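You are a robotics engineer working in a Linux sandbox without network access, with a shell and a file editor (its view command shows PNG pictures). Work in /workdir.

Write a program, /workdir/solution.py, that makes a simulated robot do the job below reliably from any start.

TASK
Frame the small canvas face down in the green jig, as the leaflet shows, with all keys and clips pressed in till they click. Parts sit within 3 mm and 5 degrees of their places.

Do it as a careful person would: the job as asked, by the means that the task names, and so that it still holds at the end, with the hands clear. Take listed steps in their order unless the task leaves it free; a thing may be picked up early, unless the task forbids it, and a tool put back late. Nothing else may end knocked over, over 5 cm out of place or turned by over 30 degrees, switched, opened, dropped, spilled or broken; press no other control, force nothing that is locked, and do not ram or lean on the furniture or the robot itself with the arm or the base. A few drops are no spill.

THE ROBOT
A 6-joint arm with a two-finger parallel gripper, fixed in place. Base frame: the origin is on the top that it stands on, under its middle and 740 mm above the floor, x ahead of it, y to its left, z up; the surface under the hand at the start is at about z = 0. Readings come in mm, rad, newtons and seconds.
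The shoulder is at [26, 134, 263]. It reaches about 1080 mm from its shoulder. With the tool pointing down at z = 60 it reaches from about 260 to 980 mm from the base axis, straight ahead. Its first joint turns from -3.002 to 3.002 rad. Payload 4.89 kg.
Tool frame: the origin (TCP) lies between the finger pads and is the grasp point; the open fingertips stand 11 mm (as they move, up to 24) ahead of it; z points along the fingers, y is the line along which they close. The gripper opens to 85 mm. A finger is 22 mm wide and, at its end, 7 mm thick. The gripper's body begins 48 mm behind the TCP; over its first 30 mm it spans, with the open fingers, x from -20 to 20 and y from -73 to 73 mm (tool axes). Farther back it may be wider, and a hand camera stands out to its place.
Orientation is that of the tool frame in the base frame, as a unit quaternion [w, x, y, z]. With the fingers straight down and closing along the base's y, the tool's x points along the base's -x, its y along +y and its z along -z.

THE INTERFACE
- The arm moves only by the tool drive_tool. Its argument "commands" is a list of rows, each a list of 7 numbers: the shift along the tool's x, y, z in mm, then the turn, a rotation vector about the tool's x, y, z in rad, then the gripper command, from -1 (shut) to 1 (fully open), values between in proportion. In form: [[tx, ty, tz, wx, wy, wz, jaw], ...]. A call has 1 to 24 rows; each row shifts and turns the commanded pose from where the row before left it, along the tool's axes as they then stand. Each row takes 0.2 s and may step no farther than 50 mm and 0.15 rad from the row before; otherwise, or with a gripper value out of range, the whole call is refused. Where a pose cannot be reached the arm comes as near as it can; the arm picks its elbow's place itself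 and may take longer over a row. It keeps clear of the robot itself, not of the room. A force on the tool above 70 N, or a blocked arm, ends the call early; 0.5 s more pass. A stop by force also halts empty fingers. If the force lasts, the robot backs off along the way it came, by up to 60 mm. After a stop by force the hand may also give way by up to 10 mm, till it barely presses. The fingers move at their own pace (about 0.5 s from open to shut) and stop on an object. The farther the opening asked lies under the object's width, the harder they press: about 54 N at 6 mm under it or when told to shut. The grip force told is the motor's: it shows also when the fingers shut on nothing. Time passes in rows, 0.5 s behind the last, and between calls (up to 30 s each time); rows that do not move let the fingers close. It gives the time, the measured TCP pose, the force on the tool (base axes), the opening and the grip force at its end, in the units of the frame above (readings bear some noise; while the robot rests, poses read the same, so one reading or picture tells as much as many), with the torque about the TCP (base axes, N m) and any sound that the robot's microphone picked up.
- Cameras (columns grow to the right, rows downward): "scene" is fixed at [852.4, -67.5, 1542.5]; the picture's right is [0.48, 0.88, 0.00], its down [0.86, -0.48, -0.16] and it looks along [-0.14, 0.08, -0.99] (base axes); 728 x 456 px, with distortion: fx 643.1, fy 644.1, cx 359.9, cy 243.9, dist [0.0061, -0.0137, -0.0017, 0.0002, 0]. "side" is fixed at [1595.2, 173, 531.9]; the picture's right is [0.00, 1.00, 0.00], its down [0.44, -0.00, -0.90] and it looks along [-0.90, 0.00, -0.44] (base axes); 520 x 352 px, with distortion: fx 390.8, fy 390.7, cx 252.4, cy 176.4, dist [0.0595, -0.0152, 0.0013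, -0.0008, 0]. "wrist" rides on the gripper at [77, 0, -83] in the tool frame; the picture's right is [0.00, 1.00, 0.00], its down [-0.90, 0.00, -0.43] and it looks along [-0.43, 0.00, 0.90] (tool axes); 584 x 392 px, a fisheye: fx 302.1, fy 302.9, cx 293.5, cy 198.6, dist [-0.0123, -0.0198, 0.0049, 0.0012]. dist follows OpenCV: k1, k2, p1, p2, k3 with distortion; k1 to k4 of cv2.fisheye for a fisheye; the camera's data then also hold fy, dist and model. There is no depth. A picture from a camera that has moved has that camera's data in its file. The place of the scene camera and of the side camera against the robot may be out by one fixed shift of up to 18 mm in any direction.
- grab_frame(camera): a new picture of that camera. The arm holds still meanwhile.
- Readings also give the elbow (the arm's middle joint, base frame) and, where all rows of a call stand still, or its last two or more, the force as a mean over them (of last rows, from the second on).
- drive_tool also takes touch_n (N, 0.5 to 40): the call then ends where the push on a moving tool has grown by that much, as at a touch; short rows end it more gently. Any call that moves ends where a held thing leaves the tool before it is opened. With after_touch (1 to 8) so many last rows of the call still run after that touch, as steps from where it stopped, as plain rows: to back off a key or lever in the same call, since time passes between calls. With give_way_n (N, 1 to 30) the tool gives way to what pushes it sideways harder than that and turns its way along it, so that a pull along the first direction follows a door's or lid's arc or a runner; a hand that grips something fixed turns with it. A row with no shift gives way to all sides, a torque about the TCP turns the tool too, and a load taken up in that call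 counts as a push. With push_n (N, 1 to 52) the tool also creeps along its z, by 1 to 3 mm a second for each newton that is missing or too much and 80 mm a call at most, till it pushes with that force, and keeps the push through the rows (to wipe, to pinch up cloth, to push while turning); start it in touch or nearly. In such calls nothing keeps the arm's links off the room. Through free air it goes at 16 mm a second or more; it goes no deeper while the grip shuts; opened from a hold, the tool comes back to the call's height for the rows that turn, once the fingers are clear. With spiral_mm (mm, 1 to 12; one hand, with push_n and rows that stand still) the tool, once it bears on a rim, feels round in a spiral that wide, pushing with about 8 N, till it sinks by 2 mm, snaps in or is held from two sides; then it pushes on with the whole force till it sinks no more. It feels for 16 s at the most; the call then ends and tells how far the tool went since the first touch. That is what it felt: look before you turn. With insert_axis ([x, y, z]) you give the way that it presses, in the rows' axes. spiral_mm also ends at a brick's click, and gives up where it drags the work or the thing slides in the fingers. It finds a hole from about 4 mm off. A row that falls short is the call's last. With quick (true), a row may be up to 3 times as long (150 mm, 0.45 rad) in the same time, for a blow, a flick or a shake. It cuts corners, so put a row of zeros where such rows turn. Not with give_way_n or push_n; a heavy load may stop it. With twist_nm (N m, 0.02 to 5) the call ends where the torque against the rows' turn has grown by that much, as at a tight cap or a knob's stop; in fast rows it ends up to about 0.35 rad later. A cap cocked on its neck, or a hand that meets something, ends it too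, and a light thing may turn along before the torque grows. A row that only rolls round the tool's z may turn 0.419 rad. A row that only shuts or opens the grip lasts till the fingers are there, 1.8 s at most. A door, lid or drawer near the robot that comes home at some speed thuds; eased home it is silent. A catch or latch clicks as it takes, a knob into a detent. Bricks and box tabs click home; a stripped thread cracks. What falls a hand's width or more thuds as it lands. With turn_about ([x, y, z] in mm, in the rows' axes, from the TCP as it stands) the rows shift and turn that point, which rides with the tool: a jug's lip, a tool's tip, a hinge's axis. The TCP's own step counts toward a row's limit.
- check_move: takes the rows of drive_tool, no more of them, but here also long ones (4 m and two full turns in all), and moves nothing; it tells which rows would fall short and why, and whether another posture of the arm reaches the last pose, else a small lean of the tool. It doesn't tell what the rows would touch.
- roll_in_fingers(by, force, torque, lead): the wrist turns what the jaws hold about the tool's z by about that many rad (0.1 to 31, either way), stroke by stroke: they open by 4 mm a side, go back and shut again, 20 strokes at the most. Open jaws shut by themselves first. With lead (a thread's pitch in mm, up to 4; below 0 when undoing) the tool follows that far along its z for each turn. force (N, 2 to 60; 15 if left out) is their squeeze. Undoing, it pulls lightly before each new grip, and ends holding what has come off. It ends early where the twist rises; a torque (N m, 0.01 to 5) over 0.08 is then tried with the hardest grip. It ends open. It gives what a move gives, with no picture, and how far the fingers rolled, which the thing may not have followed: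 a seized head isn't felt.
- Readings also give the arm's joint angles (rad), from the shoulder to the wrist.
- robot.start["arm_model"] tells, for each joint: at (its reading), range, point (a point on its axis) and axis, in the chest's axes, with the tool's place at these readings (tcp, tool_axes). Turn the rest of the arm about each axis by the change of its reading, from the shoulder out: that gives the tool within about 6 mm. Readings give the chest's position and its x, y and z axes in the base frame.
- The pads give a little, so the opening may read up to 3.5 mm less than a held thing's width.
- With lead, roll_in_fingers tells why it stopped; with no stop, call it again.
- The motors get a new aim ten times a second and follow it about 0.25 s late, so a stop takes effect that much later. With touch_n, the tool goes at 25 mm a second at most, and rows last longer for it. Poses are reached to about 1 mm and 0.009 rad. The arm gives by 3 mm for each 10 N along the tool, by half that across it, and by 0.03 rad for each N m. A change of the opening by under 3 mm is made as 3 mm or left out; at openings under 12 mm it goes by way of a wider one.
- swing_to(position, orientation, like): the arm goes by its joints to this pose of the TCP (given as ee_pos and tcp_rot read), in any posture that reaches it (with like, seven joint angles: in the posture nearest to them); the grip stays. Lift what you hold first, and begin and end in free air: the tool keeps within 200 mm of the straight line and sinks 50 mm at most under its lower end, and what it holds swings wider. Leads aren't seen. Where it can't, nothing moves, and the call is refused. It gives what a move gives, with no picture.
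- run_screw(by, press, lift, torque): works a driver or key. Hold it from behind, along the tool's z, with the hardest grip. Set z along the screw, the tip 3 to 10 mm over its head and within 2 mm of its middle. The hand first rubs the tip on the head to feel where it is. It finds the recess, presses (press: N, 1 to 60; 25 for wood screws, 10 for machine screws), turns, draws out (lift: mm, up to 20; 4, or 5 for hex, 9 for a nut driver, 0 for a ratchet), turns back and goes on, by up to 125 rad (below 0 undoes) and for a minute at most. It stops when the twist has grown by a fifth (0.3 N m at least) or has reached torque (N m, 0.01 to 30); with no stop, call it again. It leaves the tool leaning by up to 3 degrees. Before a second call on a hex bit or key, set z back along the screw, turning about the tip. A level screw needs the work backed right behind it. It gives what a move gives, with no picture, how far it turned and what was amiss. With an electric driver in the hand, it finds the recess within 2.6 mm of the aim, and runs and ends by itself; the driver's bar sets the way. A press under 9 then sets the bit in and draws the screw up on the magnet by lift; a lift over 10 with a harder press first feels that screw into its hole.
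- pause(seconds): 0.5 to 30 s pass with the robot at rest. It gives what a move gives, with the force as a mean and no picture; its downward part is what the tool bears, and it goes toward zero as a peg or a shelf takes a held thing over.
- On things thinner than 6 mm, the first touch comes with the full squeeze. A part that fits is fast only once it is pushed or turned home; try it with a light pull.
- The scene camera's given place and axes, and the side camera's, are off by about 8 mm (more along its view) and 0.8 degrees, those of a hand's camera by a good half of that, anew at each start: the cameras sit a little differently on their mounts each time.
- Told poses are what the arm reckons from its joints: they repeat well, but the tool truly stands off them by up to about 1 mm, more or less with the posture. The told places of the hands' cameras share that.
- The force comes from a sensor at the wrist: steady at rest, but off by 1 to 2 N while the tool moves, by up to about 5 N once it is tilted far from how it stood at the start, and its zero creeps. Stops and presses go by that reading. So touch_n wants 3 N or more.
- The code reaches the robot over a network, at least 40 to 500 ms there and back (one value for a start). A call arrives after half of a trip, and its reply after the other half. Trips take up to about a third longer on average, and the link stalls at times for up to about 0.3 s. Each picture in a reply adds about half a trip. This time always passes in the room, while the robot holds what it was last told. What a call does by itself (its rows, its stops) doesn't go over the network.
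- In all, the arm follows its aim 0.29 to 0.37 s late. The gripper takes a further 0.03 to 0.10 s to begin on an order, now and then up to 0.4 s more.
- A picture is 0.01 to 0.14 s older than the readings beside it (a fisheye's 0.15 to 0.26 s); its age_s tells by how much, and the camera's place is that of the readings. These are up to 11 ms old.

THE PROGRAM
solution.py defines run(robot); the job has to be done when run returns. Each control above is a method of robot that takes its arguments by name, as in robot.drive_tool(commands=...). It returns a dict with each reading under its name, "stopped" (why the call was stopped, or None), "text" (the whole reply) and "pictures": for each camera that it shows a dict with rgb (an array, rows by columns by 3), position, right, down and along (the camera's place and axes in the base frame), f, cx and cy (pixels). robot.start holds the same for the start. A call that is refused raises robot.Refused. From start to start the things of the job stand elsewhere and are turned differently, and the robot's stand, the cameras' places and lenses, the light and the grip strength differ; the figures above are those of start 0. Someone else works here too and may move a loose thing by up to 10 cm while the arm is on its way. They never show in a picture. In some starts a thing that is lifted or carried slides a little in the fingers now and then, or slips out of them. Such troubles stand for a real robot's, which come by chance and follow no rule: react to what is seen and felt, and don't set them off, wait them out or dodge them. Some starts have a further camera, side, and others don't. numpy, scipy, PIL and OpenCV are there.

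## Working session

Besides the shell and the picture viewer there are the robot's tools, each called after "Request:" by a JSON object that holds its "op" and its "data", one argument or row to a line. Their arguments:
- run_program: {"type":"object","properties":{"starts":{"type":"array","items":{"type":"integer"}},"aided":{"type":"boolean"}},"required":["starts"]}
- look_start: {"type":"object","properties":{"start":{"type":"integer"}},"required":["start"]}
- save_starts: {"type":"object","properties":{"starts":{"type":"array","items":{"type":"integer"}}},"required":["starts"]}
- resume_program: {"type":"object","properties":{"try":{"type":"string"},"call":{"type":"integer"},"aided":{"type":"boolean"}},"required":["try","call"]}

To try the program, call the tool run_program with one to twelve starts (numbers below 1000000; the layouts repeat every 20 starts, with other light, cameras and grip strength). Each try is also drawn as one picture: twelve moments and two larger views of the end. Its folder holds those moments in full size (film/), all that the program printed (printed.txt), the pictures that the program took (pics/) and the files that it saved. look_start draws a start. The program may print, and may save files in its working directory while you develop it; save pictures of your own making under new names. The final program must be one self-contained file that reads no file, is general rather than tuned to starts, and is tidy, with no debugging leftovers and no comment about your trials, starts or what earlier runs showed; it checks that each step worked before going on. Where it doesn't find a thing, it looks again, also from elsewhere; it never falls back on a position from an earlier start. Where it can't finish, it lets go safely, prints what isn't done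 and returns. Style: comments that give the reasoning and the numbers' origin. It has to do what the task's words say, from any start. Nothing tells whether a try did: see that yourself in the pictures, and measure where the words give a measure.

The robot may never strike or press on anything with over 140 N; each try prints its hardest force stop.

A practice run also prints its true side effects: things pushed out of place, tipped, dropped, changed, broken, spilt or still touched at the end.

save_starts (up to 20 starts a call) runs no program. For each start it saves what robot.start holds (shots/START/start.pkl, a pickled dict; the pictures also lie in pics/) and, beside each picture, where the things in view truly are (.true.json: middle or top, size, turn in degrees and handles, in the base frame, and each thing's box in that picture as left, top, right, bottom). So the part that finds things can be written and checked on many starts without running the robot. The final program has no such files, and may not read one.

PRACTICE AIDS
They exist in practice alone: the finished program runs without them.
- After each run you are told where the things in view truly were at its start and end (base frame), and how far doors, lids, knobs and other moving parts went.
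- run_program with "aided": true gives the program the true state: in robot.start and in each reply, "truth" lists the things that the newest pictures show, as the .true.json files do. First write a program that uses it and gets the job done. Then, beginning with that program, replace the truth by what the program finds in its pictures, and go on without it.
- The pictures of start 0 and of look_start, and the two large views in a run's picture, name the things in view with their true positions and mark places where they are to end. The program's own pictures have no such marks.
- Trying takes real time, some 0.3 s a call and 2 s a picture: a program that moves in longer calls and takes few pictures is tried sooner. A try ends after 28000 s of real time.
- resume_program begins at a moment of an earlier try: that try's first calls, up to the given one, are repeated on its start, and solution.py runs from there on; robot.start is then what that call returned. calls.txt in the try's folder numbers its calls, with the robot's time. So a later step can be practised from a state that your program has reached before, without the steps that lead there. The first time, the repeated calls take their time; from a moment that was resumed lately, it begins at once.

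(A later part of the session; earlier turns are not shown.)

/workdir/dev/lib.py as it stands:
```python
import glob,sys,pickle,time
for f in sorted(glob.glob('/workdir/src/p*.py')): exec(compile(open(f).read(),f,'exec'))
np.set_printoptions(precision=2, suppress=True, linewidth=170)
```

Request:
{"op": "run_program", "data": {
  "starts": [118,119,120,121,122,123,124,125,126,127,130,139]
}}

```text
start 118: the program ran to its end; ended at 1877 s after 1009 calls; force stops 0; side effects: none; picture: runs/059_start118/film.png
truly, at the start (base frame, mm): long frame moulding middle [369.0, -65.0, 12.0], turned 127.0 degrees; short frame moulding middle [263.0, -192.0, 12.0], turned 133.0 degrees; long frame moulding middle [344.0, -169.0, 12.0], turned -44.0 degrees; short frame moulding middle [238.0, -271.0, 12.0], turned -50.0 degrees; small canvas middle [840.0, 291.0, 9.0], turned -124.0 degrees; dovetail key middle [518.0, 257.0, 8.0], turned 93.0 degrees; canvas clip middle [904.0, 519.0, 7.0], turned -160.0 degrees; dovetail key middle [525.0, 456.0, 8.0], turned -113.0 degrees; canvas clip middle [507.0, 311.0, 7.0], turned -35.0 degrees; dovetail key middle [646.0, 319.0, 8.0], turned 116.0 degrees; canvas clip middle [947.0, 466.0, 7.0], turned -106.0 degrees; dovetail key middle [486.0, 397.0, 8.0], turned 169.0 degrees; canvas clip middle [706.0, 609.0, 7.0], turned 21.0 degrees; clip holder middle [693.0, 453.0, 8.0], turned 45.0 degrees; leaflet middle [309.0, 259.0, 133.0], turned 47.0 degrees
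truly, at the end (base frame, mm): long frame moulding middle [489.0, 149.0, 24.0], turned -135.0 degrees; short frame moulding middle [467.0, -20.0, 24.0], turned -45.0 degrees; long frame moulding middle [636.0, 1.0, 24.0], turned 45.0 degrees; short frame moulding middle [658.0, 170.0, 24.0], turned 135.0 degrees; small canvas middle [562.0, 74.0, 27.0], turned -135.0 degrees; dovetail key middle [584.0, 249.0, 28.0], turned -45.0 degrees; canvas clip middle [630.0, 7.0, 37.0], turned 45.0 degrees; dovetail key middle [541.0, -99.0, 28.0], turned 136.0 degrees; canvas clip middle [495.0, 143.0, 37.0], turned -135.0 degrees; dovetail key middle [736.0, 96.0, 28.0], turned 44.0 degrees; canvas clip middle [651.0, 164.0, 37.0], turned 135.0 degrees; dovetail key middle [388.0, 54.0, 28.0], turned -135.0 degrees; canvas clip middle [473.0, -14.0, 37.0], turned -45.0 degrees; leaflet middle [307.0, 260.0, 133.0], turned 46.0 degrees; clip holder middle [693.0, 453.0, 8.0], turned 45.0 degrees
trying again: a short moulding was not where it had been
trying again: a short moulding was not where it had been
trying again: a key was not where it had been
the canvas is framed

start 119: the program ran to its end; ended at 1118 s after 805 calls; force stops 0; side effects: none; picture: runs/059_start119/film.png
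truly, at the start (base frame, mm): long frame moulding middle [439.0, -44.0, 12.0], turned 138.0 degrees; short frame moulding middle [263.0, -116.0, 12.0], turned 135.0 degrees; long frame moulding middle [339.0, -94.0, 12.0], turned -47.0 degrees; short frame moulding middle [237.0, -251.0, 12.0], turned -31.0 degrees; small canvas middle [934.0, 397.0, 9.0], turned 59.0 degrees; dovetail key middle [517.0, 382.0, 8.0], turned -85.0 degrees; canvas clip middle [513.0, 565.0, 7.0], turned 9.0 degrees; dovetail key middle [677.0, 317.0, 8.0], turned -49.0 degrees; canvas clip middle [713.0, 379.0, 7.0], turned -111.0 degrees; dovetail key middle [588.0, 640.0, 8.0], turned 0.0 degrees; canvas clip middle [652.0, 639.0, 7.0], turned -43.0 degrees; dovetail key middle [832.0, 256.0, 8.0], turned -43.0 degrees; canvas clip middle [795.0, 225.0, 7.0], turned 11.0 degrees; leaflet middle [301.0, 406.0, 133.0], turned 45.0 degrees; clip holder middle [693.0, 523.0, 8.0], turned 45.0 degrees
truly, at the end (base frame, mm): long frame moulding middle [488.0, 220.0, 24.0], turned -135.0 degrees; short frame moulding middle [468.0, 50.0, 24.0], turned -45.0 degrees; long frame moulding middle [636.0, 72.0, 24.0], turned 45.0 degrees; short frame moulding middle [657.0, 241.0, 24.0], turned 135.0 degrees; small canvas middle [562.0, 146.0, 27.0], turned 45.0 degrees; dovetail key middle [542.0, -28.0, 28.0], turned 135.0 degrees; canvas clip middle [651.0, 235.0, 37.0], turned 135.0 degrees; dovetail key middle [388.0, 124.0, 28.0], turned 45.0 degrees; canvas clip middle [494.0, 214.0, 37.0], turned -134.0 degrees; dovetail key middle [583.0, 320.0, 28.0], turned -45.0 degrees; canvas clip middle [630.0, 77.0, 37.0], turned 47.0 degrees; dovetail key middle [736.0, 167.0, 28.0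], turned 46.0 degrees; canvas clip middle [474.0, 56.0, 37.0], turned -46.0 degrees; leaflet middle [301.0, 406.0, 133.0], turned 45.0 degrees; clip holder middle [693.0, 523.0, 8.0], turned 45.0 degrees
trying again: a key was not where it had been
trying again: a key was not where it had been
the canvas is framed

start 120: the program ran to its end; ended at 1560 s after 953 calls; force stops 0; side effects: none; picture: runs/059_start120/film.png
truly, at the start (base frame, mm): long frame moulding middle [391.0, -26.0, 12.0], turned 136.0 degrees; short frame moulding middle [298.0, -134.0, 12.0], turned 134.0 degrees; long frame moulding middle [387.0, -135.0, 12.0], turned -46.0 degrees; short frame moulding middle [267.0, -258.0, 12.0], turned -25.0 degrees; small canvas middle [939.0, 392.0, 9.0], turned -121.0 degrees; dovetail key middle [782.0, 244.0, 8.0], turned -44.0 degrees; canvas clip middle [482.0, 278.0, 7.0], turned -42.0 degrees; dovetail key middle [807.0, 645.0, 8.0], turned 75.0 degrees; canvas clip middle [686.0, 357.0, 7.0], turned -128.0 degrees; dovetail key middle [816.0, 212.0, 8.0], turned 86.0 degrees; canvas clip middle [594.0, 388.0, 7.0], turned 110.0 degrees; dovetail key middle [610.0, 496.0, 8.0], turned 46.0 degrees; canvas clip middle [561.0, 464.0, 7.0], turned -150.0 degrees; leaflet middle [310.0, 310.0, 133.0], turned 48.0 degrees; clip holder middle [728.0, 488.0, 8.0], turned 45.0 degrees
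truly, at the end (base frame, mm): long frame moulding middle [524.0, 184.0, 24.0], turned -135.0 degrees; short frame moulding middle [503.0, 15.0, 24.0], turned -45.0 degrees; long frame moulding middle [672.0, 36.0, 24.0], turned 45.0 degrees; short frame moulding middle [693.0, 205.0, 24.0], turned 135.0 degrees; small canvas middle [598.0, 110.0, 27.0], turned -135.0 degrees; dovetail key middle [619.0, 284.0, 28.0], turned -45.0 degrees; canvas clip middle [666.0, 42.0, 37.0], turned 45.0 degrees; dovetail key middle [424.0, 89.0, 28.0], turned 45.0 degrees; canvas clip middle [530.0, 178.0, 37.0], turned -134.0 degrees; dovetail key middle [576.0, -64.0, 28.0], turned -46.0 degrees; canvas clip middle [687.0, 199.0, 37.0], turned 136.0 degrees; dovetail key middle [772.0, 131.0, 28.0], turned 45.0 degrees; canvas clip middle [508.0, 21.0, 37.0], turned -44.0 degrees; leaflet middle [309.0, 313.0, 133.0], turned 48.0 degrees
the canvas is framed

start 121: the program ran to its end; ended at 1182 s after 855 calls; force stops 0; side effects: none; picture: runs/059_start121/film.png
truly, at the start (base frame, mm): long frame moulding middle [392.0, -24.0, 12.0], turned 141.0 degrees; short frame moulding middle [331.0, -181.0, 12.0], turned 136.0 degrees; long frame moulding middle [345.0, -98.0, 12.0], turned -42.0 degrees; short frame moulding middle [276.0, -253.0, 12.0], turned -35.0 degrees; small canvas middle [886.0, 344.0, 9.0], turned 44.0 degrees; dovetail key middle [693.0, 319.0, 8.0], turned 103.0 degrees; canvas clip middle [662.0, 358.0, 7.0], turned 154.0 degrees; dovetail key middle [737.0, 271.0, 8.0], turned 137.0 degrees; canvas clip middle [955.0, 524.0, 7.0], turned -43.0 degrees; dovetail key middle [605.0, 370.0, 8.0], turned 84.0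 degrees; canvas clip middle [636.0, 527.0, 7.0], turned -133.0 degrees; dovetail key middle [826.0, 623.0, 8.0], turned 102.0 degrees; canvas clip middle [501.0, 332.0, 7.0], turned -67.0 degrees; leaflet middle [337.0, 370.0, 133.0], turned 45.0 degrees; proof sheet middle [35.0, 672.0, 160.0], its own corners [[214.0, 703.0, 160.0], [66.0, 851.0, 160.0], [-144.0, 641.0, 160.0], [4.0, 493.0, 160.0]], 100% lying open
truly, at the end (base frame, mm): long frame moulding middle [524.0, 184.0, 24.0], turned -135.0 degrees; short frame moulding middle [693.0, 205.0, 24.0], turned 135.0 degrees; long frame moulding middle [672.0, 36.0, 24.0], turned 45.0 degrees; short frame moulding middle [503.0, 14.0, 24.0], turned -45.0 degrees; small canvas middle [598.0, 110.0, 27.0], turned 45.0 degrees; dovetail key middle [576.0, -65.0, 28.0], turned -44.0 degrees; canvas clip middle [687.0, 199.0, 37.0], turned 134.0 degrees; dovetail key middle [619.0, 284.0, 28.0], turned 134.0 degrees; canvas clip middle [508.0, 20.0, 37.0], turned -43.0 degrees; dovetail key middle [772.0, 131.0, 28.0], turned 46.0 degrees; canvas clip middle [530.0, 178.0, 37.0], turned -135.0 degrees; dovetail key middle [424.0, 89.0, 28.0], turned 45.0 degrees; canvas clip middle [666.0, 42.0, 37.0], turned 45.0 degrees; leaflet middle [336.0, 371.0, 133.0], turned 45.0 degrees; clip holder middle [728.0, 488.0, 8.0], turned 45.0 degrees
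trying again: stopped in row 11: the held thing left the tool; the commanded pose is now the measured one
the canvas is framed

start 122: the program ran to its end; ended at 1526 s after 963 calls; force stops 0; side effects: none; picture: runs/059_start122/film.png
truly, at the start (base frame, mm): long frame moulding middle [396.0, -88.0, 12.0], turned 139.0 degrees; short frame moulding middle [273.0, -205.0, 12.0], turned -44.0 degrees; long frame moulding middle [306.0, -115.0, 12.0], turned -42.0 degrees; short frame moulding middle [252.0, -322.0, 12.0], turned -46.0 degrees; small canvas middle [864.0, 339.0, 9.0], turned 139.0 degrees; dovetail key middle [703.0, 279.0, 8.0], turned -150.0 degrees; canvas clip middle [523.0, 416.0, 7.0], turned -67.0 degrees; dovetail key middle [857.0, 163.0, 8.0], turned -45.0 degrees; canvas clip middle [546.0, 543.0, 7.0], turned 34.0 degrees; dovetail key middle [458.0, 228.0, 8.0], turned 167.0 degrees; canvas clip middle [772.0, 594.0, 7.0], turned 73.0 degrees; dovetail key middle [558.0, 456.0, 8.0], turned -53.0 degrees; canvas clip middle [596.0, 343.0, 7.0], turned 177.0 degrees; leaflet middle [279.0, 229.0, 133.0], turned 54.0 degrees; clip holder middle [693.0, 453.0, 8.0], turned 45.0 degrees
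truly, at the end (base frame, mm): long frame moulding middle [488.0, 149.0, 24.0], turned -135.0 degrees; short frame moulding middle [467.0, -20.0, 24.0], turned -45.0 degrees; long frame moulding middle [636.0, 1.0, 24.0], turned 45.0 degrees; short frame moulding middle [658.0, 170.0, 24.0], turned 135.0 degrees; small canvas middle [562.0, 75.0, 27.0], turned 45.0 degrees; dovetail key middle [736.0, 96.0, 28.0], turned -135.0 degrees; canvas clip middle [494.0, 143.0, 37.0], turned -136.0 degrees; dovetail key middle [584.0, 249.0, 28.0], turned -45.0 degrees; canvas clip middle [630.0, 7.0, 37.0], turned 43.0 degrees; dovetail key middle [541.0, -99.0, 28.0], turned 135.0 degrees; canvas clip middle [473.0, -14.0, 37.0], turned -44.0 degrees; dovetail key middle [388.0, 54.0, 28.0], turned -135.0 degrees; canvas clip middle [652.0, 163.0, 37.0], turned 135.0 degrees; leaflet middle [278.0, 230.0, 133.0], turned 54.0 degrees; clip holder middle [693.0, 453.0, 8.0], turned 45.0 degrees
trying again: there is no better place for the leaflet
trying again: there is no better place for the leaflet
the canvas is framed

start 123: the program ran to its end; ended at 1541 s after 1019 calls; force stops 0; side effects: none; picture: runs/059_start123/film.png
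truly, at the start (base frame, mm): long frame moulding middle [409.0, -15.0, 12.0], turned 137.0 degrees; short frame moulding middle [318.0, -176.0, 12.0], turned 132.0 degrees; long frame moulding middle [323.0, -67.0, 12.0], turned -49.0 degrees; short frame moulding middle [231.0, -244.0, 12.0], turned -58.0 degrees; small canvas middle [865.0, 347.0, 9.0], turned 44.0 degrees; dovetail key middle [492.0, 309.0, 8.0], turned 71.0 degrees; canvas clip middle [455.0, 497.0, 7.0], turned 23.0 degrees; dovetail key middle [551.0, 406.0, 8.0], turned -131.0 degrees; canvas clip middle [796.0, 489.0, 7.0], turned -42.0 degrees; dovetail key middle [684.0, 315.0, 8.0], turned 42.0 degrees; canvas clip middle [612.0, 654.0, 7.0], turned 99.0 degrees; dovetail key middle [837.0, 634.0, 8.0], turned -113.0 degrees; canvas clip middle [927.0, 541.0, 7.0], turned -34.0 degrees; leaflet middle [297.0, 334.0, 133.0], turned 48.0 degrees; clip holder middle [693.0, 523.0, 8.0], turned 45.0 degrees
truly, at the end (base frame, mm): long frame moulding middle [488.0, 219.0, 24.0], turned -135.0 degrees; short frame moulding middle [658.0, 241.0, 24.0], turned 135.0 degrees; long frame moulding middle [636.0, 71.0, 24.0], turned 45.0 degrees; short frame moulding middle [467.0, 49.0, 24.0], turned -45.0 degrees; small canvas middle [564.0, 145.0, 27.0], turned 45.0 degrees; dovetail key middle [541.0, -30.0, 28.0], turned -45.0 degrees; canvas clip middle [494.0, 213.0, 37.0], turned -135.0 degrees; dovetail key middle [584.0, 319.0, 28.0], turned 135.0 degrees; canvas clip middle [630.0, 77.0, 37.0], turned 45.0 degrees; dovetail key middle [736.0, 166.0, 28.0], turned 135.0 degrees; canvas clip middle [652.0, 235.0, 37.0], turned 135.0 degrees; dovetail key middle [388.0, 124.0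, 28.0], turned -135.0 degrees; canvas clip middle [473.0, 55.0, 37.0], turned -45.0 degrees; leaflet middle [295.0, 337.0, 133.0], turned 48.0 degrees
trying again: stopped in row 5: the held thing left the tool; the commanded pose is now the measured one
the canvas is framed

start 124: the program ran to its end; ended at 1548 s after 945 calls; force stops 0; side effects: none; picture: runs/059_start124/film.png
truly, at the start (base frame, mm): long frame moulding middle [397.0, 0.0, 12.0], turned 134.0 degrees; short frame moulding middle [295.0, -144.0, 12.0], turned 133.0 degrees; long frame moulding middle [348.0, -76.0, 12.0], turned -41.0 degrees; short frame moulding middle [278.0, -290.0, 12.0], turned -32.0 degrees; small canvas middle [917.0, 339.0, 9.0], turned -145.0 degrees; dovetail key middle [653.0, 364.0, 8.0], turned -10.0 degrees; canvas clip middle [501.0, 469.0, 7.0], turned 49.0 degrees; dovetail key middle [842.0, 476.0, 8.0], turned -50.0 degrees; canvas clip middle [707.0, 644.0, 7.0], turned -109.0 degrees; dovetail key middle [888.0, 545.0, 8.0], turned 97.0 degrees; canvas clip middle [811.0, 193.0, 7.0], turned 69.0 degrees; dovetail key middle [505.0, 575.0, 8.0], turned 30.0 degrees; canvas clip middle [765.0, 409.0, 7.0], turned -133.0 degrees; leaflet middle [297.0, 297.0, 133.0], turned 41.0 degrees; clip holder middle [728.0, 488.0, 8.0], turned 45.0 degrees
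truly, at the end (base frame, mm): long frame moulding middle [524.0, 184.0, 24.0], turned -135.0 degrees; short frame moulding middle [503.0, 14.0, 24.0], turned -45.0 degrees; long frame moulding middle [671.0, 35.0, 24.0], turned 45.0 degrees; short frame moulding middle [693.0, 205.0, 24.0], turned 135.0 degrees; small canvas middle [597.0, 109.0, 27.0], turned 45.0 degrees; dovetail key middle [619.0, 284.0, 28.0], turned -46.0 degrees; canvas clip middle [509.0, 20.0, 37.0], turned -44.0 degrees; dovetail key middle [772.0, 130.0, 28.0], turned 44.0 degrees; canvas clip middle [665.0, 41.0, 37.0], turned 47.0 degrees; dovetail key middle [424.0, 89.0, 28.0], turned 45.0 degrees; canvas clip middle [687.0, 199.0, 37.0], turned 135.0 degrees; dovetail key middle [577.0, -65.0, 28.0], turned -45.0 degrees; canvas clip middle [530.0, 178.0, 37.0], turned -135.0 degrees; leaflet middle [297.0, 299.0, 133.0], turned 41.0 degrees
the canvas is framed

start 125: the program ran to its end; ended at 1246 s after 892 calls; force stops 0; side effects: none; picture: runs/059_start125/film.png
truly, at the start (base frame, mm): long frame moulding middle [418.0, -32.0, 12.0], turned -43.0 degrees; short frame moulding middle [366.0, -205.0, 12.0], turned 141.0 degrees; long frame moulding middle [402.0, -109.0, 12.0], turned -44.0 degrees; short frame moulding middle [215.0, -228.0, 12.0], turned -40.0 degrees; small canvas middle [917.0, 346.0, 9.0], turned 39.0 degrees; dovetail key middle [494.0, 330.0, 8.0], turned -20.0 degrees; canvas clip middle [762.0, 434.0, 7.0], turned -97.0 degrees; dovetail key middle [715.0, 293.0, 8.0], turned 30.0 degrees; canvas clip middle [597.0, 450.0, 7.0], turned 140.0 degrees; dovetail key middle [545.0, 588.0, 8.0], turned -75.0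 degrees; canvas clip middle [566.0, 529.0, 7.0], turned -126.0 degrees; dovetail key middle [694.0, 334.0, 8.0], turned 135.0 degrees; canvas clip middle [788.0, 644.0, 7.0], turned -57.0 degrees; leaflet middle [337.0, 370.0, 133.0], turned 45.0 degrees
truly, at the end (base frame, mm): long frame moulding middle [523.0, 183.0, 24.0], turned -135.0 degrees; short frame moulding middle [693.0, 204.0, 24.0], turned 135.0 degrees; long frame moulding middle [672.0, 36.0, 24.0], turned 45.0 degrees; short frame moulding middle [502.0, 14.0, 24.0], turned -45.0 degrees; small canvas middle [598.0, 109.0, 27.0], turned -135.0 degrees; dovetail key middle [576.0, -65.0, 28.0], turned -45.0 degrees; canvas clip middle [529.0, 177.0, 37.0], turned -134.0 degrees; dovetail key middle [772.0, 131.0, 28.0], turned 45.0 degrees; canvas clip middle [666.0, 42.0, 37.0], turned 43.0 degrees; dovetail key middle [423.0, 88.0, 28.0], turned -134.0 degrees; canvas clip middle [687.0, 198.0, 37.0], turned 136.0 degrees; dovetail key middle [619.0, 283.0, 28.0], turned 135.0 degrees; canvas clip middle [508.0, 20.0, 37.0], turned -44.0 degrees; leaflet middle [337.0, 371.0, 133.0], turned 45.0 degrees; clip holder middle [728.0, 488.0, 8.0], turned 45.0 degrees
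trying again: stopped in row 6: the held thing left the tool; the commanded pose is now the measured one
the canvas is framed

start 126: the program ran to its end; ended at 1471 s after 902 calls; force stops 0; side effects: none; picture: runs/059_start126/film.png
truly, at the start (base frame, mm): long frame moulding middle [292.0, 162.0, 12.0], turned -178.0 degrees; short frame moulding middle [379.0, 12.0, 12.0], turned -179.0 degrees; long frame moulding middle [339.0, 84.0, 12.0], turned -4.0 degrees; short frame moulding middle [389.0, -88.0, 12.0], turned 17.0 degrees; small canvas middle [430.0, 815.0, 9.0], turned -66.0 degrees; dovetail key middle [511.0, 633.0, 8.0], turned -28.0 degrees; canvas clip middle [433.0, 635.0, 7.0], turned -68.0 degrees; dovetail key middle [331.0, 621.0, 8.0], turned 121.0 degrees; canvas clip middle [236.0, 876.0, 7.0], turned -157.0 degrees; dovetail key middle [20.0, 736.0, 8.0], turned 114.0 degrees; canvas clip middle [141.0, 499.0, 7.0], turned 57.0 degrees; dovetail key middle [240.0, 665.0, 8.0], turned -160.0 degrees; canvas clip middle [267.0, 721.0, 7.0], turned -75.0 degrees; leaflet middle [-24.0, 400.0, 133.0], turned 90.0 degrees
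truly, at the end (base frame, mm): long frame moulding middle [240.0, 401.0, 24.0], turned -90.0 degrees; short frame moulding middle [345.0, 535.0, 24.0], turned -180.0 degrees; long frame moulding middle [449.0, 401.0, 24.0], turned 90.0 degrees; short frame moulding middle [345.0, 266.0, 24.0], turned 0.0 degrees; small canvas middle [344.0, 401.0, 27.0], turned 90.0 degrees; dovetail key middle [237.0, 263.0, 28.0], turned 90.0 degrees; canvas clip middle [441.0, 400.0, 37.0], turned 90.0 degrees; dovetail key middle [453.0, 539.0, 28.0], turned 90.0 degrees; canvas clip middle [345.0, 275.0, 37.0], turned -1.0 degrees; dovetail key middle [453.0, 263.0, 28.0], turned 1.0 degrees; canvas clip middle [345.0, 526.0, 37.0], turned -180.0 degrees; dovetail key middle [237.0, 538.0, 28.0], turned 180.0 degrees; canvas clip middle [249.0, 401.0, 37.0], turned -90.0 degrees; leaflet middle [-26.0, 400.0, 133.0], turned 90.0 degrees; clip holder middle [170.0, 760.0, 8.0], turned 90.0 degrees
trying again: the jaws did not close on a clip as they should
trying again: a clip was not where it had been
trying again: the jaws did not close on a clip as they should
the canvas is framed

start 127: the program ran to its end; ended at 1937 s after 1112 calls; force stops 0; side effects: none; picture: runs/059_start127/film.png
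truly, at the start (base frame, mm): long frame moulding middle [356.0, 168.0, 12.0], turned -173.0 degrees; short frame moulding middle [339.0, -2.0, 12.0], turned 179.0 degrees; long frame moulding middle [378.0, 75.0, 12.0], turned -5.0 degrees; short frame moulding middle [379.0, -104.0, 12.0], turned -16.0 degrees; small canvas middle [400.0, 809.0, 9.0], turned 91.0 degrees; dovetail key middle [477.0, 635.0, 8.0], turned -69.0 degrees; canvas clip middle [149.0, 414.0, 7.0], turned -80.0 degrees; dovetail key middle [279.0, 799.0, 8.0], turned 97.0 degrees; canvas clip middle [53.0, 695.0, 7.0], turned -40.0 degrees; dovetail key middle [153.0, 566.0, 8.0], turned -16.0 degrees; canvas clip middle [173.0, 744.0, 17.0], turned 74.0 degrees; dovetail key middle [209.0, 833.0, 8.0], turned -75.0 degrees; canvas clip middle [292.0, 618.0, 7.0], turned -93.0 degrees
truly, at the end (base frame, mm): long frame moulding middle [449.0, 399.0, 24.0], turned 90.0 degrees; short frame moulding middle [345.0, 534.0, 24.0], turned 180.0 degrees; long frame moulding middle [240.0, 400.0, 24.0], turned -90.0 degrees; short frame moulding middle [345.0, 265.0, 24.0], turned 0.0 degrees; small canvas middle [345.0, 399.0, 27.0], turned 90.0 degrees; dovetail key middle [453.0, 262.0, 28.0], turned -179.0 degrees; canvas clip middle [249.0, 400.0, 37.0], turned -91.0 degrees; dovetail key middle [453.0, 537.0, 28.0], turned 90.0 degrees; canvas clip middle [345.0, 526.0, 37.0], turned 179.0 degrees; dovetail key middle [237.0, 538.0, 28.0], turned -1.0 degrees; canvas clip middle [173.0, 744.0, 17.0], turned 74.0 degrees; dovetail key middle [237.0, 262.0, 28.0], turned -90.0 degrees; canvas clip middle [441.0, 400.0, 37.0], turned 87.0 degrees; leaflet middle [-16.0, 415.0, 133.0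], turned 90.0 degrees
trying again: stopped in row 6: the held thing left the tool; the commanded pose is now the measured one
trying again: stopped in row 12: the held thing left the tool; the commanded pose is now the measured one
trying again: stopped in row 21: the held thing left the tool; the commanded pose is now the measured one
trying again: a clip was not where it had been
trying again: a clip was not where it had been
trying again: a clip was not where it had been
trying again: a clip was not where it had been
trying again: a clip was not where it had been
trying again: a clip was not where it had been
trying again: a clip was not where it had been
trying again: a clip was not where it had been
trying again: a clip was not where it had been
trying again: a clip was not where it had been
trying again: a clip was not where it had been
trying again: a clip was not where it had been
trying again: a clip was not where it had been
trying again: a clip was not where it had been
trying again: a clip was not where it had been
trying again: a clip was not where it had been
trying again: a clip was not where it had been
trying again: a clip was not where it had been
trying again: a clip was not where it had been
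trying again: a clip was not where it had been
trying again: a clip was not where it had been
giving up: a clip was not where it had been
not done: clip

start 130: the program ran to its end; ended at 1370 s after 864 calls; force stops 1, the hardest at 70 N; side effects: none; picture: runs/059_start130/film.png
truly, at the start (base frame, mm): long frame moulding middle [369.0, 240.0, 12.0], turned 51.0 degrees; short frame moulding middle [289.0, -138.0, 12.0], turned 133.0 degrees; long frame moulding middle [310.0, -18.0, 12.0], turned -57.0 degrees; short frame moulding middle [249.0, -217.0, 12.0], turned -41.0 degrees; small canvas middle [870.0, 380.0, 9.0], turned -132.0 degrees; dovetail key middle [774.0, 237.0, 8.0], turned -179.0 degrees; canvas clip middle [861.0, 606.0, 7.0], turned -4.0 degrees; dovetail key middle [502.0, 389.0, 8.0], turned -122.0 degrees; canvas clip middle [705.0, 640.0, 7.0], turned -41.0 degrees; dovetail key middle [759.0, 499.0, 8.0], turned 124.0 degrees; canvas clip middle [675.0, 396.0, 7.0], turned -92.0 degrees; dovetail key middle [549.0, 493.0, 8.0], turned -57.0 degrees; canvas clip middle [733.0, 441.0, 7.0], turned -138.0 degrees
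truly, at the end (base frame, mm): long frame moulding middle [488.0, 219.0, 24.0], turned -135.0 degrees; short frame moulding middle [467.0, 50.0, 24.0], turned -45.0 degrees; long frame moulding middle [636.0, 71.0, 24.0], turned 45.0 degrees; short frame moulding middle [657.0, 240.0, 24.0], turned 135.0 degrees; small canvas middle [562.0, 145.0, 27.0], turned -135.0 degrees; dovetail key middle [584.0, 319.0, 28.0], turned 135.0 degrees; canvas clip middle [473.0, 56.0, 37.0], turned -45.0 degrees; dovetail key middle [541.0, -29.0, 28.0], turned 135.0 degrees; canvas clip middle [651.0, 234.0, 37.0], turned 135.0 degrees; dovetail key middle [736.0, 166.0, 28.0], turned 45.0 degrees; canvas clip middle [630.0, 77.0, 37.0], turned 45.0 degrees; dovetail key middle [388.0, 125.0, 28.0], turned 135.0 degrees; canvas clip middle [494.0, 213.0, 37.0], turned -135.0 degrees; leaflet middle [280.0, 373.0, 133.0], turned 44.0 degrees; clip holder middle [693.0, 523.0, 8.0], turned 45.0 degrees
trying again: stopped in row 7: the held thing left the tool; the commanded pose is now the measured one
trying again: a key was not where it had been
the canvas is framed

start 139: the program ran to its end; ended at 1356 s after 752 calls; force stops 0; side effects: none; picture: runs/059_start139/film.png
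truly, at the start (base frame, mm): long frame moulding middle [439.0, -44.0, 12.0], turned 138.0 degrees; short frame moulding middle [263.0, -116.0, 12.0], turned 135.0 degrees; long frame moulding middle [339.0, -94.0, 12.0], turned -47.0 degrees; short frame moulding middle [237.0, -251.0, 12.0], turned -31.0 degrees; small canvas middle [934.0, 397.0, 9.0], turned 59.0 degrees; dovetail key middle [517.0, 382.0, 8.0], turned -85.0 degrees; canvas clip middle [514.0, 565.0, 7.0], turned 9.0 degrees; dovetail key middle [677.0, 317.0, 8.0], turned -49.0 degrees; canvas clip middle [713.0, 379.0, 7.0], turned -111.0 degrees; dovetail key middle [588.0, 640.0, 8.0], turned 0.0 degrees; canvas clip middle [652.0, 638.0, 7.0], turned -43.0 degrees; dovetail key middle [832.0, 256.0, 8.0], turned -43.0 degrees; canvas clip middle [795.0, 225.0, 7.0], turned 11.0 degrees
truly, at the end (base frame, mm): long frame moulding middle [488.0, 219.0, 24.0], turned -135.0 degrees; short frame moulding middle [467.0, 50.0, 24.0], turned -45.0 degrees; long frame moulding middle [636.0, 71.0, 24.0], turned 45.0 degrees; short frame moulding middle [657.0, 240.0, 24.0], turned 135.0 degrees; small canvas middle [562.0, 145.0, 27.0], turned 45.0 degrees; dovetail key middle [541.0, -29.0, 28.0], turned 136.0 degrees; canvas clip middle [651.0, 234.0, 37.0], turned 134.0 degrees; dovetail key middle [388.0, 124.0, 28.0], turned 45.0 degrees; canvas clip middle [494.0, 213.0, 37.0], turned -135.0 degrees; dovetail key middle [583.0, 319.0, 28.0], turned -45.0 degrees; canvas clip middle [630.0, 77.0, 37.0], turned 46.0 degrees; dovetail key middle [736.0, 166.0, 28.0], turned 45.0 degrees; canvas clip middle [473.0, 56.0, 37.0], turned -45.0 degrees; leaflet middle [301.0, 406.0, 133.0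], turned 45.0 degrees; clip holder middle [693.0, 523.0, 8.0], turned 45.0 degrees
the canvas is framed
```

View /workdir/runs/059_start127/film.png

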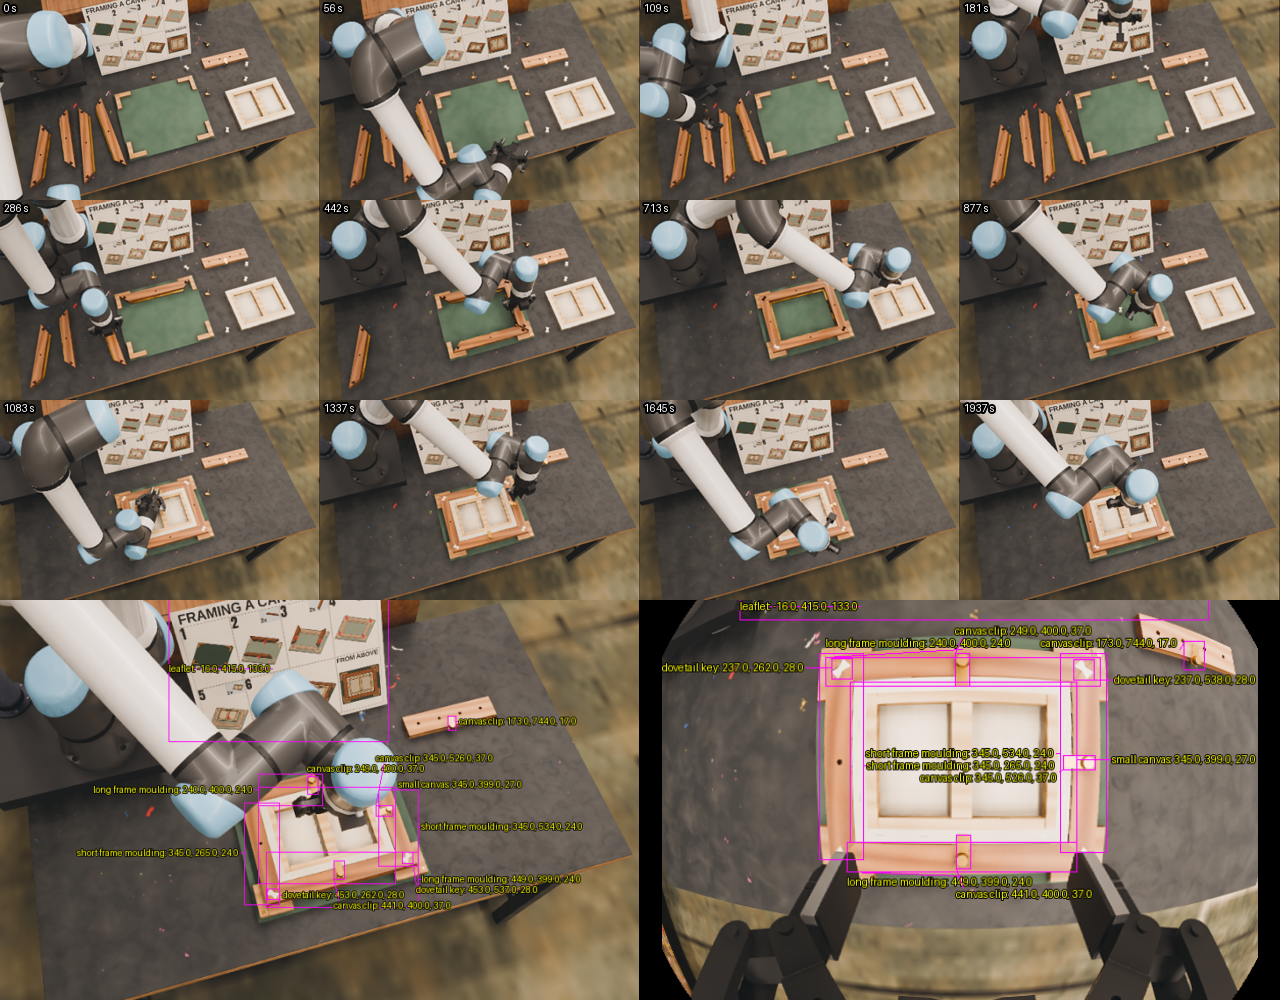

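```bash
cd /workdir; ls runs/059_start127/pics | wc -l; ls runs/059_start127/pics | head -6; cat src/p5*
```

```text
314
000_scene.json
000_scene.png
000_side.json
000_side.png
000_wrist.json
000_wrist.png
# ----------------------------------------------------------------------------------------
# Finding things in pictures
# ----------------------------------------------------------------------------------------

class Kind:
    """A sort of thing: its look (an Outline or a Solid), the least distance between the middles
    of two of them, boxes (low, high) that fill it, and its look from close by if that differs."""

    def __init__(self, name, look, apart, *boxes, close_look=None):
        self.name, self.look, self.apart, self.boxes = name, look, apart, boxes
        self.close_look = close_look or look
        self.small = isinstance(look, Solid)
        self.middle = (np.min([low for low, _ in boxes], 0) + np.max([high for _, high in boxes], 0)) / 2


def moulding_kind(name, length):
    half = length / 2
    return Kind(name, moulding_outline(length), 28, ((-half + 5, -17, 0), (half - 5, 0, MOULDING_HEIGHT)),
                ((-half + 22, 0, 0), (half - 22, 17, MOULDING_HEIGHT)),
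                ((-half + 36, 17, 0), (half - 36, 17 + LIP_WIDTH, LIP_HEIGHT)),
                close_look=moulding_silhouette(length))


LONG, SHORT = moulding_kind("long moulding", FRAME_LENGTH), moulding_kind("short moulding", FRAME_WIDTH)
RACK = Kind("clip holder", HOLDER, 45, ((-105, -25, 0), (105, 25, 16)))
STRETCHER = [(-120, -92, -90, 90), (92, 120, -90, 90), (-92, 92, -90, -62), (-92, 92, 62, 90), (-11, 11, -62, 62)]
PICTURE = Kind("canvas", CANVAS, 150, ((-120, -90, 0), (120, 90, CLOTH_TOP)),
               *[((x0, y0, 0), (x1, y1, CANVAS_HEIGHT)) for x0, x1, y0, y1 in STRETCHER])
KEYS = Kind("key", KEY, 16, ((-10, -7.2, -8), (10, 7.2, 8)))
CLIPS = Kind("clip", CLIP, 16, ((-7, -7, 0), (27, 7, TAB_THICKNESS)), ((-7, -7, 0), (7, 7, KNOB_TOP)),
             ((-3, -3, -PIN_LENGTH), (3, 3, 0)))


class Thing:
    def __init__(self, kind, pose, match, view):
        self.kind, self.pose, self.match, self.view = kind, pose, match, view
        self.placed = False
        self.sure = False  # seen whole and from above
        self.failures = 0
        self.best = match  # of all looks so far; splashes of paint stay under 0.85
        self.doubts = 0  # how often a close look has not borne it out

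    @property
    def credit(self):
        return self.best - 0.1 * self.doubts

    def seen(self, pose, match):
        self.pose, self.match, self.best = pose, match, max(self.best, match)
        if match > 0.88:
            self.doubts = 0

    @property
    def point(self):
        return apply(self.pose, self.kind.middle)

    def boxes(self, pose=None):
        return [Box(self.pose if pose is None else pose, low, high) for low, high in self.kind.boxes]

    def points(self, pose=None):
        return np.vstack([box.points(8 if self.kind.small else 24) for box in self.boxes(pose)])


def on_bench(jig, points, margin=0.0):
    return np.all(np.abs(apply(inv(jig), points)[..., :2] - BENCH_MIDDLE) < BENCH_HALF - margin, -1)


def match_shape(chart, cell, face, angles, band):
    """For each cell of a chart: how well a face centred there fits at its best turn (mean
    inside less mean in a band round it), and that turn."""
    half = math.ceil((norm(face[:, :2], axis=1).max() + band) / cell) + 1
    padded = cv2.copyMakeBorder(chart, half, half, half, half, cv2.BORDER_CONSTANT, value=0)
    best, turns = np.full(chart.shape, -np.inf, np.float32), np.zeros(chart.shape)
    for angle in angles:
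        inside = np.zeros((2 * half + 1,) * 2, np.uint8)
        corners = apply(turn(z=angle), face)[:, :2] / cell + half
        cv2.fillPoly(inside, [(corners * 16).round().astype(np.int32)], 1, shift=4)
        gap = cv2.distanceTransform(1 - inside, cv2.DIST_L2, 3) * cell
        around = (gap > 0) & (gap <= band)
        score = cv2.matchTemplate(padded, np.float32(inside / inside.sum() - around / around.sum()), cv2.TM_CCORR)
        turns[score > best] = angle
        best = np.maximum(best, score)
    return best, turns


def peaks(score, window, least, count):
    top = (score >= cv2.dilate(score, np.ones((window, window), np.uint8))) & (score > least)
    return sorted(map(tuple, np.argwhere(top)), key=lambda cell: -score[cell])[:count]


def find_jig(views):
    """The green plate, 360 by 300. The ratio of green to red is used because a colour cast
    only shifts it as a whole. The blocks then give the exact pose."""
    grid = ground_grid(shift(*views[0].pose[:2, 3], PLATE_TOP), (1700, 1700), 8.0)
    total, count = np.zeros(grid.shape[:2], np.float32), 1e-3
    for view in views:
        smooth = np.log(cv2.GaussianBlur(view.rgb, (0, 0), 1.5) + 8)
        green, shown = view.from_above(smooth[..., 1] - smooth[..., 0], grid)
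        total, count = total + green * shown, count + shown
    green = total / count - np.median((total / count)[count > 0.5])
    chart = np.float32(((5 * green).clip(0, 1) - 0.4) * (count > 0.5))
    score, turns = match_shape(chart, 8.0, GREEN_FACE, np.radians(range(0, 180, 2)), 20)
    for cell in peaks(score, 21, 0.4, 3):
        pose, share, _ = fit_outline(JIG, level([*grid[cell][:2], 0], turns[cell]), views,
                                     (10, 10, 0, 0, 0, 0.05), (14, 10, 6, 4, 4), (3, 3, 3, 0.007, 0.007, 0.007))
        if share > 0.45:
            return pose
    return None


def find_leaflet(views, jig, guess=None):
    """The white board, standing beside one of the jig's long sides (or near a guess). Tried
    on a coarse grid of poses, then on finer ones, then fitted by its edges."""
    def ring(out):
        corners = rectangle(-BOARD_WIDTH / 2 - out, BOARD_WIDTH / 2 + out, -out, BOARD_LENGTH + out, 0)
        return np.vstack([np.linspace(a, b, 8, endpoint=False) for a, b in zip(corners, np.roll(corners, -1, 0))])

    charts = []
    for view in views:
        white = cv2.morphologyEx(view.rgb.min(2), cv2.MORPH_CLOSE, np.ones((7, 7)))  # wipes the print
        charts.append((cv2.GaussianBlur(white, (0, 0), 1.5) / 40 - 3).clip(-0.5, 0.5) * view.usable)

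    def best(poses, margin):
        points = apply(BOARD, np.vstack([ring(-margin), ring(-70), ring(margin)]))
        points = points @ poses[:, :3, :3].transpose(0, 2, 1) + poses[:, None, :3, 3]
        score = 0
        for view, chart in zip(views, charts):
            pixels = view.project(points).astype(np.float32)
            score = score + cv2.remap(chart, pixels, None, cv2.INTER_LINEAR) @ np.repeat([1, 0.5, -1], 32)
        return poses[score.argmax()]

    def around(pose, across, along, step, angle, count):
        spots = lattice(np.arange(-across, across + 1, step), np.arange(-along, along + 1, step), [0])
        return np.array([pose @ turn(z=k * angle) for k in range(-count, count + 1)])[:, None] + \
            np.array([shift(*pose[:3, :3] @ spot) - np.eye(4) for spot in spots])

    guesses = [jig @ turn(z=k * math.pi) @ shift(y=270) for k in (0, 1)] if guess is None else [guess]
    pose = best(np.concatenate([around(g, 240, 140, 20, rad(5), 6).reshape(-1, 4, 4) for g in guesses]), 22)
    pose = best(around(pose, 28, 28, 4, rad(1), 7).reshape(-1, 4, 4), 7)
    board, share, _ = fit_outline(LEAFLET, pose @ BOARD, views, (5, 5, 5, 0.004, 0.02, 0.02), (6, 4, 3, 3))
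    foot = board @ inv(BOARD)
    return level([*foot[:2, 3], 0], yaw_of(foot)), share


def shows_holes(view, outline, pose):
    """Whether a hole is dark where there should be one. It tells a long moulding from a short
    one when an end is hidden."""
    darkness = []
    for hole in outline.holes:
        pixels = view.project(apply(pose, hole.mean(0) + np.array([(0, 0, 0), (8, 0, 0), (-8, 0, 0)])))
        if view.shows(pixels).all():
            inside, *beside = map_coordinates(view.rgb[..., 0], pixels.T[::-1], order=1)
            darkness.append(inside / (min(beside) + 1))
    return not outline.holes or min(darkness, default=1) < 0.75


def large_guesses(view, kind, pose, heights):
    """For each height, the poses to start a fit from. A moulding is set on its hole, the
    darkest spot near its middle, as a hidden end leaves its place open."""
    poses = [pose]
    if kind in (LONG, SHORT):
        spots = apply(pose, lattice(np.arange(-42, 43), np.arange(-7, 8), [MOULDING_HEIGHT]))
        pixels = view.project(spots)
        red = map_coordinates(cv2.GaussianBlur(view.rgb[..., 0], (0, 0), 1.2), pixels.T[::-1], order=1)
        pose = moved(pose, spots[np.where(view.shows(pixels), red, np.inf).argmin()])
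        poses = [pose @ turn(z=flip) @ shift(0, -HOLE_OFFSET, -MOULDING_HEIGHT) for flip in (0, math.pi)]
    sight = apply(poses[0], kind.look.points.mean(0)) - view.pose[:3, 3]
    return [[shift(*sight * height / sight[2]) @ pose for pose in poses] for height in heights]


def fit_large(view, kind, guess):
    pose, share, _ = fit_outline(kind.look, guess, [view], (6, 5, 0, 0, 0, 0.04), (9, 5, 3, 2))
    tilted, more, _ = fit_outline(kind.look, pose, [view], (4, 4, 10, 0.1, 0.1, 0.03), (9, 6, 4, 2, 2))
    if share < min(more - 0.12, 0.75) or guess[2, 3] > 1:  # it lies on something
        pose, share = tilted, more - 0.05
    in_view = view.shows(view.project(apply(pose, kind.look.points))).mean() > 0.6
    return Thing(kind, pose, share if in_view and shows_holes(view, kind.look, pose) else 0.0, view)


def find_large(view, bench, kinds, taken):
    """Mouldings, holder and canvas, by the shapes of their top faces. `taken` are the boxes of
    what is known to stand there for good; they count neither for nor against a shape."""
    centre = (apply(inv(bench), view.pose[:3, 3] + view.pose[2, 3] * view.pose[:3, 2]) * [1, 1, 0])
    grid = ground_grid(bench @ shift(*centre) @ shift(z=22), (840, 840), 3.0)
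    rgb, shown = view.from_above(cv2.GaussianBlur(view.rgb, (0, 0), 0.8), grid)
    known = np.zeros(view.usable.shape, np.uint8)
    for box in taken:
        cv2.fillConvexPoly(known, cv2.convexHull(view.project(box.points(40)).round().astype(np.int32)), 1)
    shown &= on_bench(bench, grid) & (view.from_above(known, grid)[0] == 0)
    # Wood is 2 to 3 times as bright as the bench, with at least 1.22 times as much red as blue.
    red, _, blue = np.moveaxis(rgb + 1, -1, 0)
    charts = {WOOD: (red / BENCH_GREY - 1.3).clip(0, 1) * (6 * (red / blue - 1.05)).clip(0, 1),
              WHITE: (1.5 * (np.minimum(red, blue) / BENCH_GREY - 1.2)).clip(0, 1)}
    found = []
    for kind in kinds:
        chart = np.float32((charts[kind.look.mix] - 0.4) * shown)
        if chart.max() < 0.2:
            continue
        angles = np.radians(range(0, 360 if kind in (LONG, SHORT) else 180, 3))
        score, turns = match_shape(chart, 3.0, kind.look.faces[0], angles, 12)
        for cell in peaks(score, 9, 0.35, 6):
            pose = level([*grid[cell][:2], 0], turns[cell] + yaw_of(bench))
            over_jig = np.all(np.abs(apply(inv(bench), grid[cell])[:2]) < (200, 170))
            for guesses in large_guesses(view, kind, pose, (0, PLATE_TOP + 4, FRAME_TOP) if over_jig else (0,)):
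                thing = max((fit_large(view, kind, guess) for guess in guesses), key=lambda thing: thing.match)
                if thing.match > 0.68:
                    found.append(thing)
                    break
    kept = []
    for thing in sorted(found, key=lambda t: -t.match):
        # Only a moulding that lies across another can share its ground.
        if not any(box.gap(np.r_[thing.point[:2], other.pose[2, 3] + 2]) < 5
                   and (abs(thing.pose[:3, 0] @ other.pose[:3, 0]) > 0.97 or other.kind is PICTURE)
                   for other in kept for box in other.boxes()):
            kept.append(thing)
    return kept


def find_small(view, bench, kind, ground_at, ruled_out):
    """Keys or clips: spots of their colour, each then compared with drawings of the part."""
    height = view.pose[2, 3]
    middle = view.pose[:2, 3] + 0.5 * height * view.pose[:2, 2]
    grid = ground_grid(shift(*middle, 12), (1.8 * height + 80,) * 2, BAR_CELL)
    chart, shown = view.from_above(view.channel(kind.look.mix), grid)
    # Cut off by the hand or the picture's edge, the end of a block looks like a small part.
    inner = shown & (cv2.erode(view.from_above(view.field, grid)[0], np.ones((19, 19))) > 0)
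    inner &= on_bench(bench, grid)
    if not inner.any():
        return []
    chart[~shown] = np.percentile(chart[inner], 30)
    smooth = cv2.GaussianBlur(chart, (0, 0), 2.0)
    spots = smooth - backdrop(smooth)
    found = []
    for cell in peaks(np.float32(spots * inner), 13, 22 if kind is KEYS else 15, 14):
        ray, point = grid[cell] - view.pose[:3, 3], grid[cell]
        for _ in range(2):
            ground = ground_at(point)
            point = grid[cell] + ray * (ground + 11 - grid[cell][2]) / ray[2]
        if ruled_out(kind, point) or any(norm(thing.point - point) < 16 for thing in found):
            continue
        match, pose = search_solid(kind.look, np.r_[point[:2], ground], view, kind.look.attitudes)[0]
        # Splashes of paint have the size of these parts, but are duller or of another hue.
        patch = Patch(view, kind.look, apply(pose, kind.middle), 22)
        red, bright, blue = patch.colour(pose) + 1
        if kind is KEYS:
            match -= max(0, 140 - bright) / 150 + 2 * max(0, abs(red / blue - 0.97) - 0.08)
        else:
            red, green, blue = patch.colour(pose, glints=False) + 1
            off_hue = abs(green - blue - 0.615 * (red - blue)) / max(red - blue, 50)
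            match -= max(0, 110 - bright) / 300 + 3 * max(0, off_hue - 0.035) + max(0, 0.3 - (red - blue) / green)
        if match > 0.52 and view.shows(view.project(apply(pose, kind.look.corners))).mean() > 0.55:
            found.append(Thing(kind, pose, match, view))
    return found


def pin_end(view, pose):
    """From above, a clip that stands on its knob has the same outline either way round. But the
    end with the pin has ten times the fine contrast of the bare one."""
    grey = np.log(view.rgb[..., 1] + 20)
    fine = np.abs(cv2.GaussianBlur(grey, (0, 0), 0.7) - cv2.GaussianBlur(grey, (0, 0), 1.6))
    spots = lattice(range(-3, 4), range(-3, 4), [-2])
    return max(pose, pose @ shift(20) @ turn(z=math.pi),
               key=lambda pose: map_coordinates(fine, view.project(apply(pose, spots)).T[::-1], order=1).mean())


def knob_offset(view, top, across):
    """How far along the jaws' line a held clip's knob, bright between the dark pads, is seen
    from where it is reckoned to be."""
    offsets = np.arange(-2, 2.01, 0.1)
    probes = top + (offsets[:, None] + [-7.4, -6.2, 6.2, 7.4])[..., None] * across
    image = cv2.GaussianBlur(view.channel((1, 0, -0.5)), (0, 0), 0.7)
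    return offsets[np.argmax([-1, 1, 1, -1] @ map_coordinates(image, view.project(probes).T[::-1], order=1))]


def find_tab(view, hole):
    """The pose of a clip standing in a hole, or None. Polished brass can be as pale as the wood,
    so this goes by the tab's three edges, not its colour. The hole's place may be 2 mm off,
    which alone would turn the tab by 5 degrees, so place and turn are sought together."""
    image = cv2.GaussianBlur(view.rgb, (0, 0), 0.7)
    points = at_height([(x, y) for y in (-7, 7) for x in range(-5, 27)] + [(27, y) for y in np.linspace(-6, 6, 16)],
                       TAB_THICKNESS)
    across = 0.6 * np.repeat([Y, X], [64, 16], 0)

    def contrasts(poses):
        sides = np.stack([points - across, points + across])[:, None] @ poses[:, :3, :3].transpose(0, 2, 1)
        one, other = (cv2.remap(image, pixels, None, cv2.INTER_LINEAR)
                      for pixels in view.project(sides + poses[:, None, :3, 3]).astype(np.float32))
        return norm(one - other, axis=-1)

    pose = shift(*hole + UP)
    for pivot, angles, offsets in ((0, np.arange(0, 360, 2), np.linspace(-2, 2, 6)),
                                   (11, np.linspace(-4, 4, 33), np.linspace(-1, 1, 11))):
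        turns = np.array([pose @ shift(pivot) @ turn(z=rad(angle)) @ shift(-pivot) for angle in angles])
        poses = (turns[:, None] @ np.array([shift(*offset) for offset in lattice(offsets, offsets)])).reshape(-1, 4, 4)
        pose = poses[np.sqrt(contrasts(poses)).mean(1).argmax()]
    # Nearly all of a tab's edge differs by over 20 grey levels, bare wood by under 5.
    return pose if np.percentile(contrasts(pose[None]), 20) > 10 else None
```

```bash
cd /workdir; export OMP_NUM_THREADS=1; cat dev/logs.py | head -30; sed -n 1,135p src/p6* | grep -n "def \|gain" ; cat runs/059_start127/pics/100_wrist.json
```

```text
exec(open('/workdir/dev/lib.py').read())
import os
def load(run):
    L=[]
    with open(f'/workdir/runs/{run}/log.pkl','rb') as f:
        while True:
            try: L.append(pickle.load(f))
            except EOFError: break
    if run[:3]<'033':
        w=CAST.get(run,[np.array([1.05,1,.95])]*3)[2]
        for e in L: e['balance']=np.ravel(e['balance'])[-2:][0]*w[1]/w
    return L
CAST=pickle.load(open('/workdir/dev/cast.pkl','rb'))
def mkview(e,last=None):
    last=last or e
    v=View(e['pic'],last['mount'],last['balance']); v.hide_hand(e['tool'],e['width']); v.truth=e['truth']; v.e=e; return v
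def bgr(v): return v.rgb.clip(0,255).astype(np.uint8)[...,::-1].copy()
def dots(im,v,P,c):
    for p in v.project(np.asarray(P)): cv2.circle(im,tuple(int(x) for x in p.round()),0,c,1)
def sheet(ims,cols,name='a',scale=1):
    ims=list(ims)
    while len(ims)%cols: ims.append(np.zeros_like(ims[0]))
    m=np.vstack([np.hstack(ims[k:k+cols]) for k in range(0,len(ims),cols)])
    cv2.imwrite(f'/workdir/view/{name}.jpg',cv2.resize(m,None,fx=scale,fy=scale,interpolation=cv2.INTER_AREA if scale<1 else cv2.INTER_CUBIC),[1,90])
def label(im,t): cv2.putText(im,str(t),(5,20),0,0.6,(0,255,255),2); return im
if __name__=='__main__' and len(sys.argv)>1 and sys.argv[0].endswith('logs.py'):
    L=load(sys.argv[1]); idx=eval(sys.argv[2]) if len(sys.argv)>2 else range(len(L))
    sheet([label(bgr(mkview(L[i])),f"{i} {L[i]['by'][:40]}") for i in idx],int(sys.argv[3]) if len(sys.argv)>3 else 4,scale=float(sys.argv[4]) if len(sys.argv)>4 else .7)
10:def leaflet_boxes(pose, doubt):
18:def smallest_gap(boxes, centres, radii):
30:    def __init__(self, robot):
32:        self.mount, self.gain = np.eye(4), 1.0
40:    def fixtures(self):
48:    def boxes(self, *skip, leaflet=True):
53:    def swing_range(self, boxes):
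63:    def room(self, poses, opening, boxes, spare=0.0, load=np.zeros((0, 3))):
82:    def ground_at(self, point):
91:    def routes(self, start, goal, hanging, room):
94:        def lifted(pose, height):
97:        def bearing(point):
101:        def over(end, height):
129:    def travel(self, goal):cat: runs/059_start127/pics/100_wrist.json: No such file or directory
```

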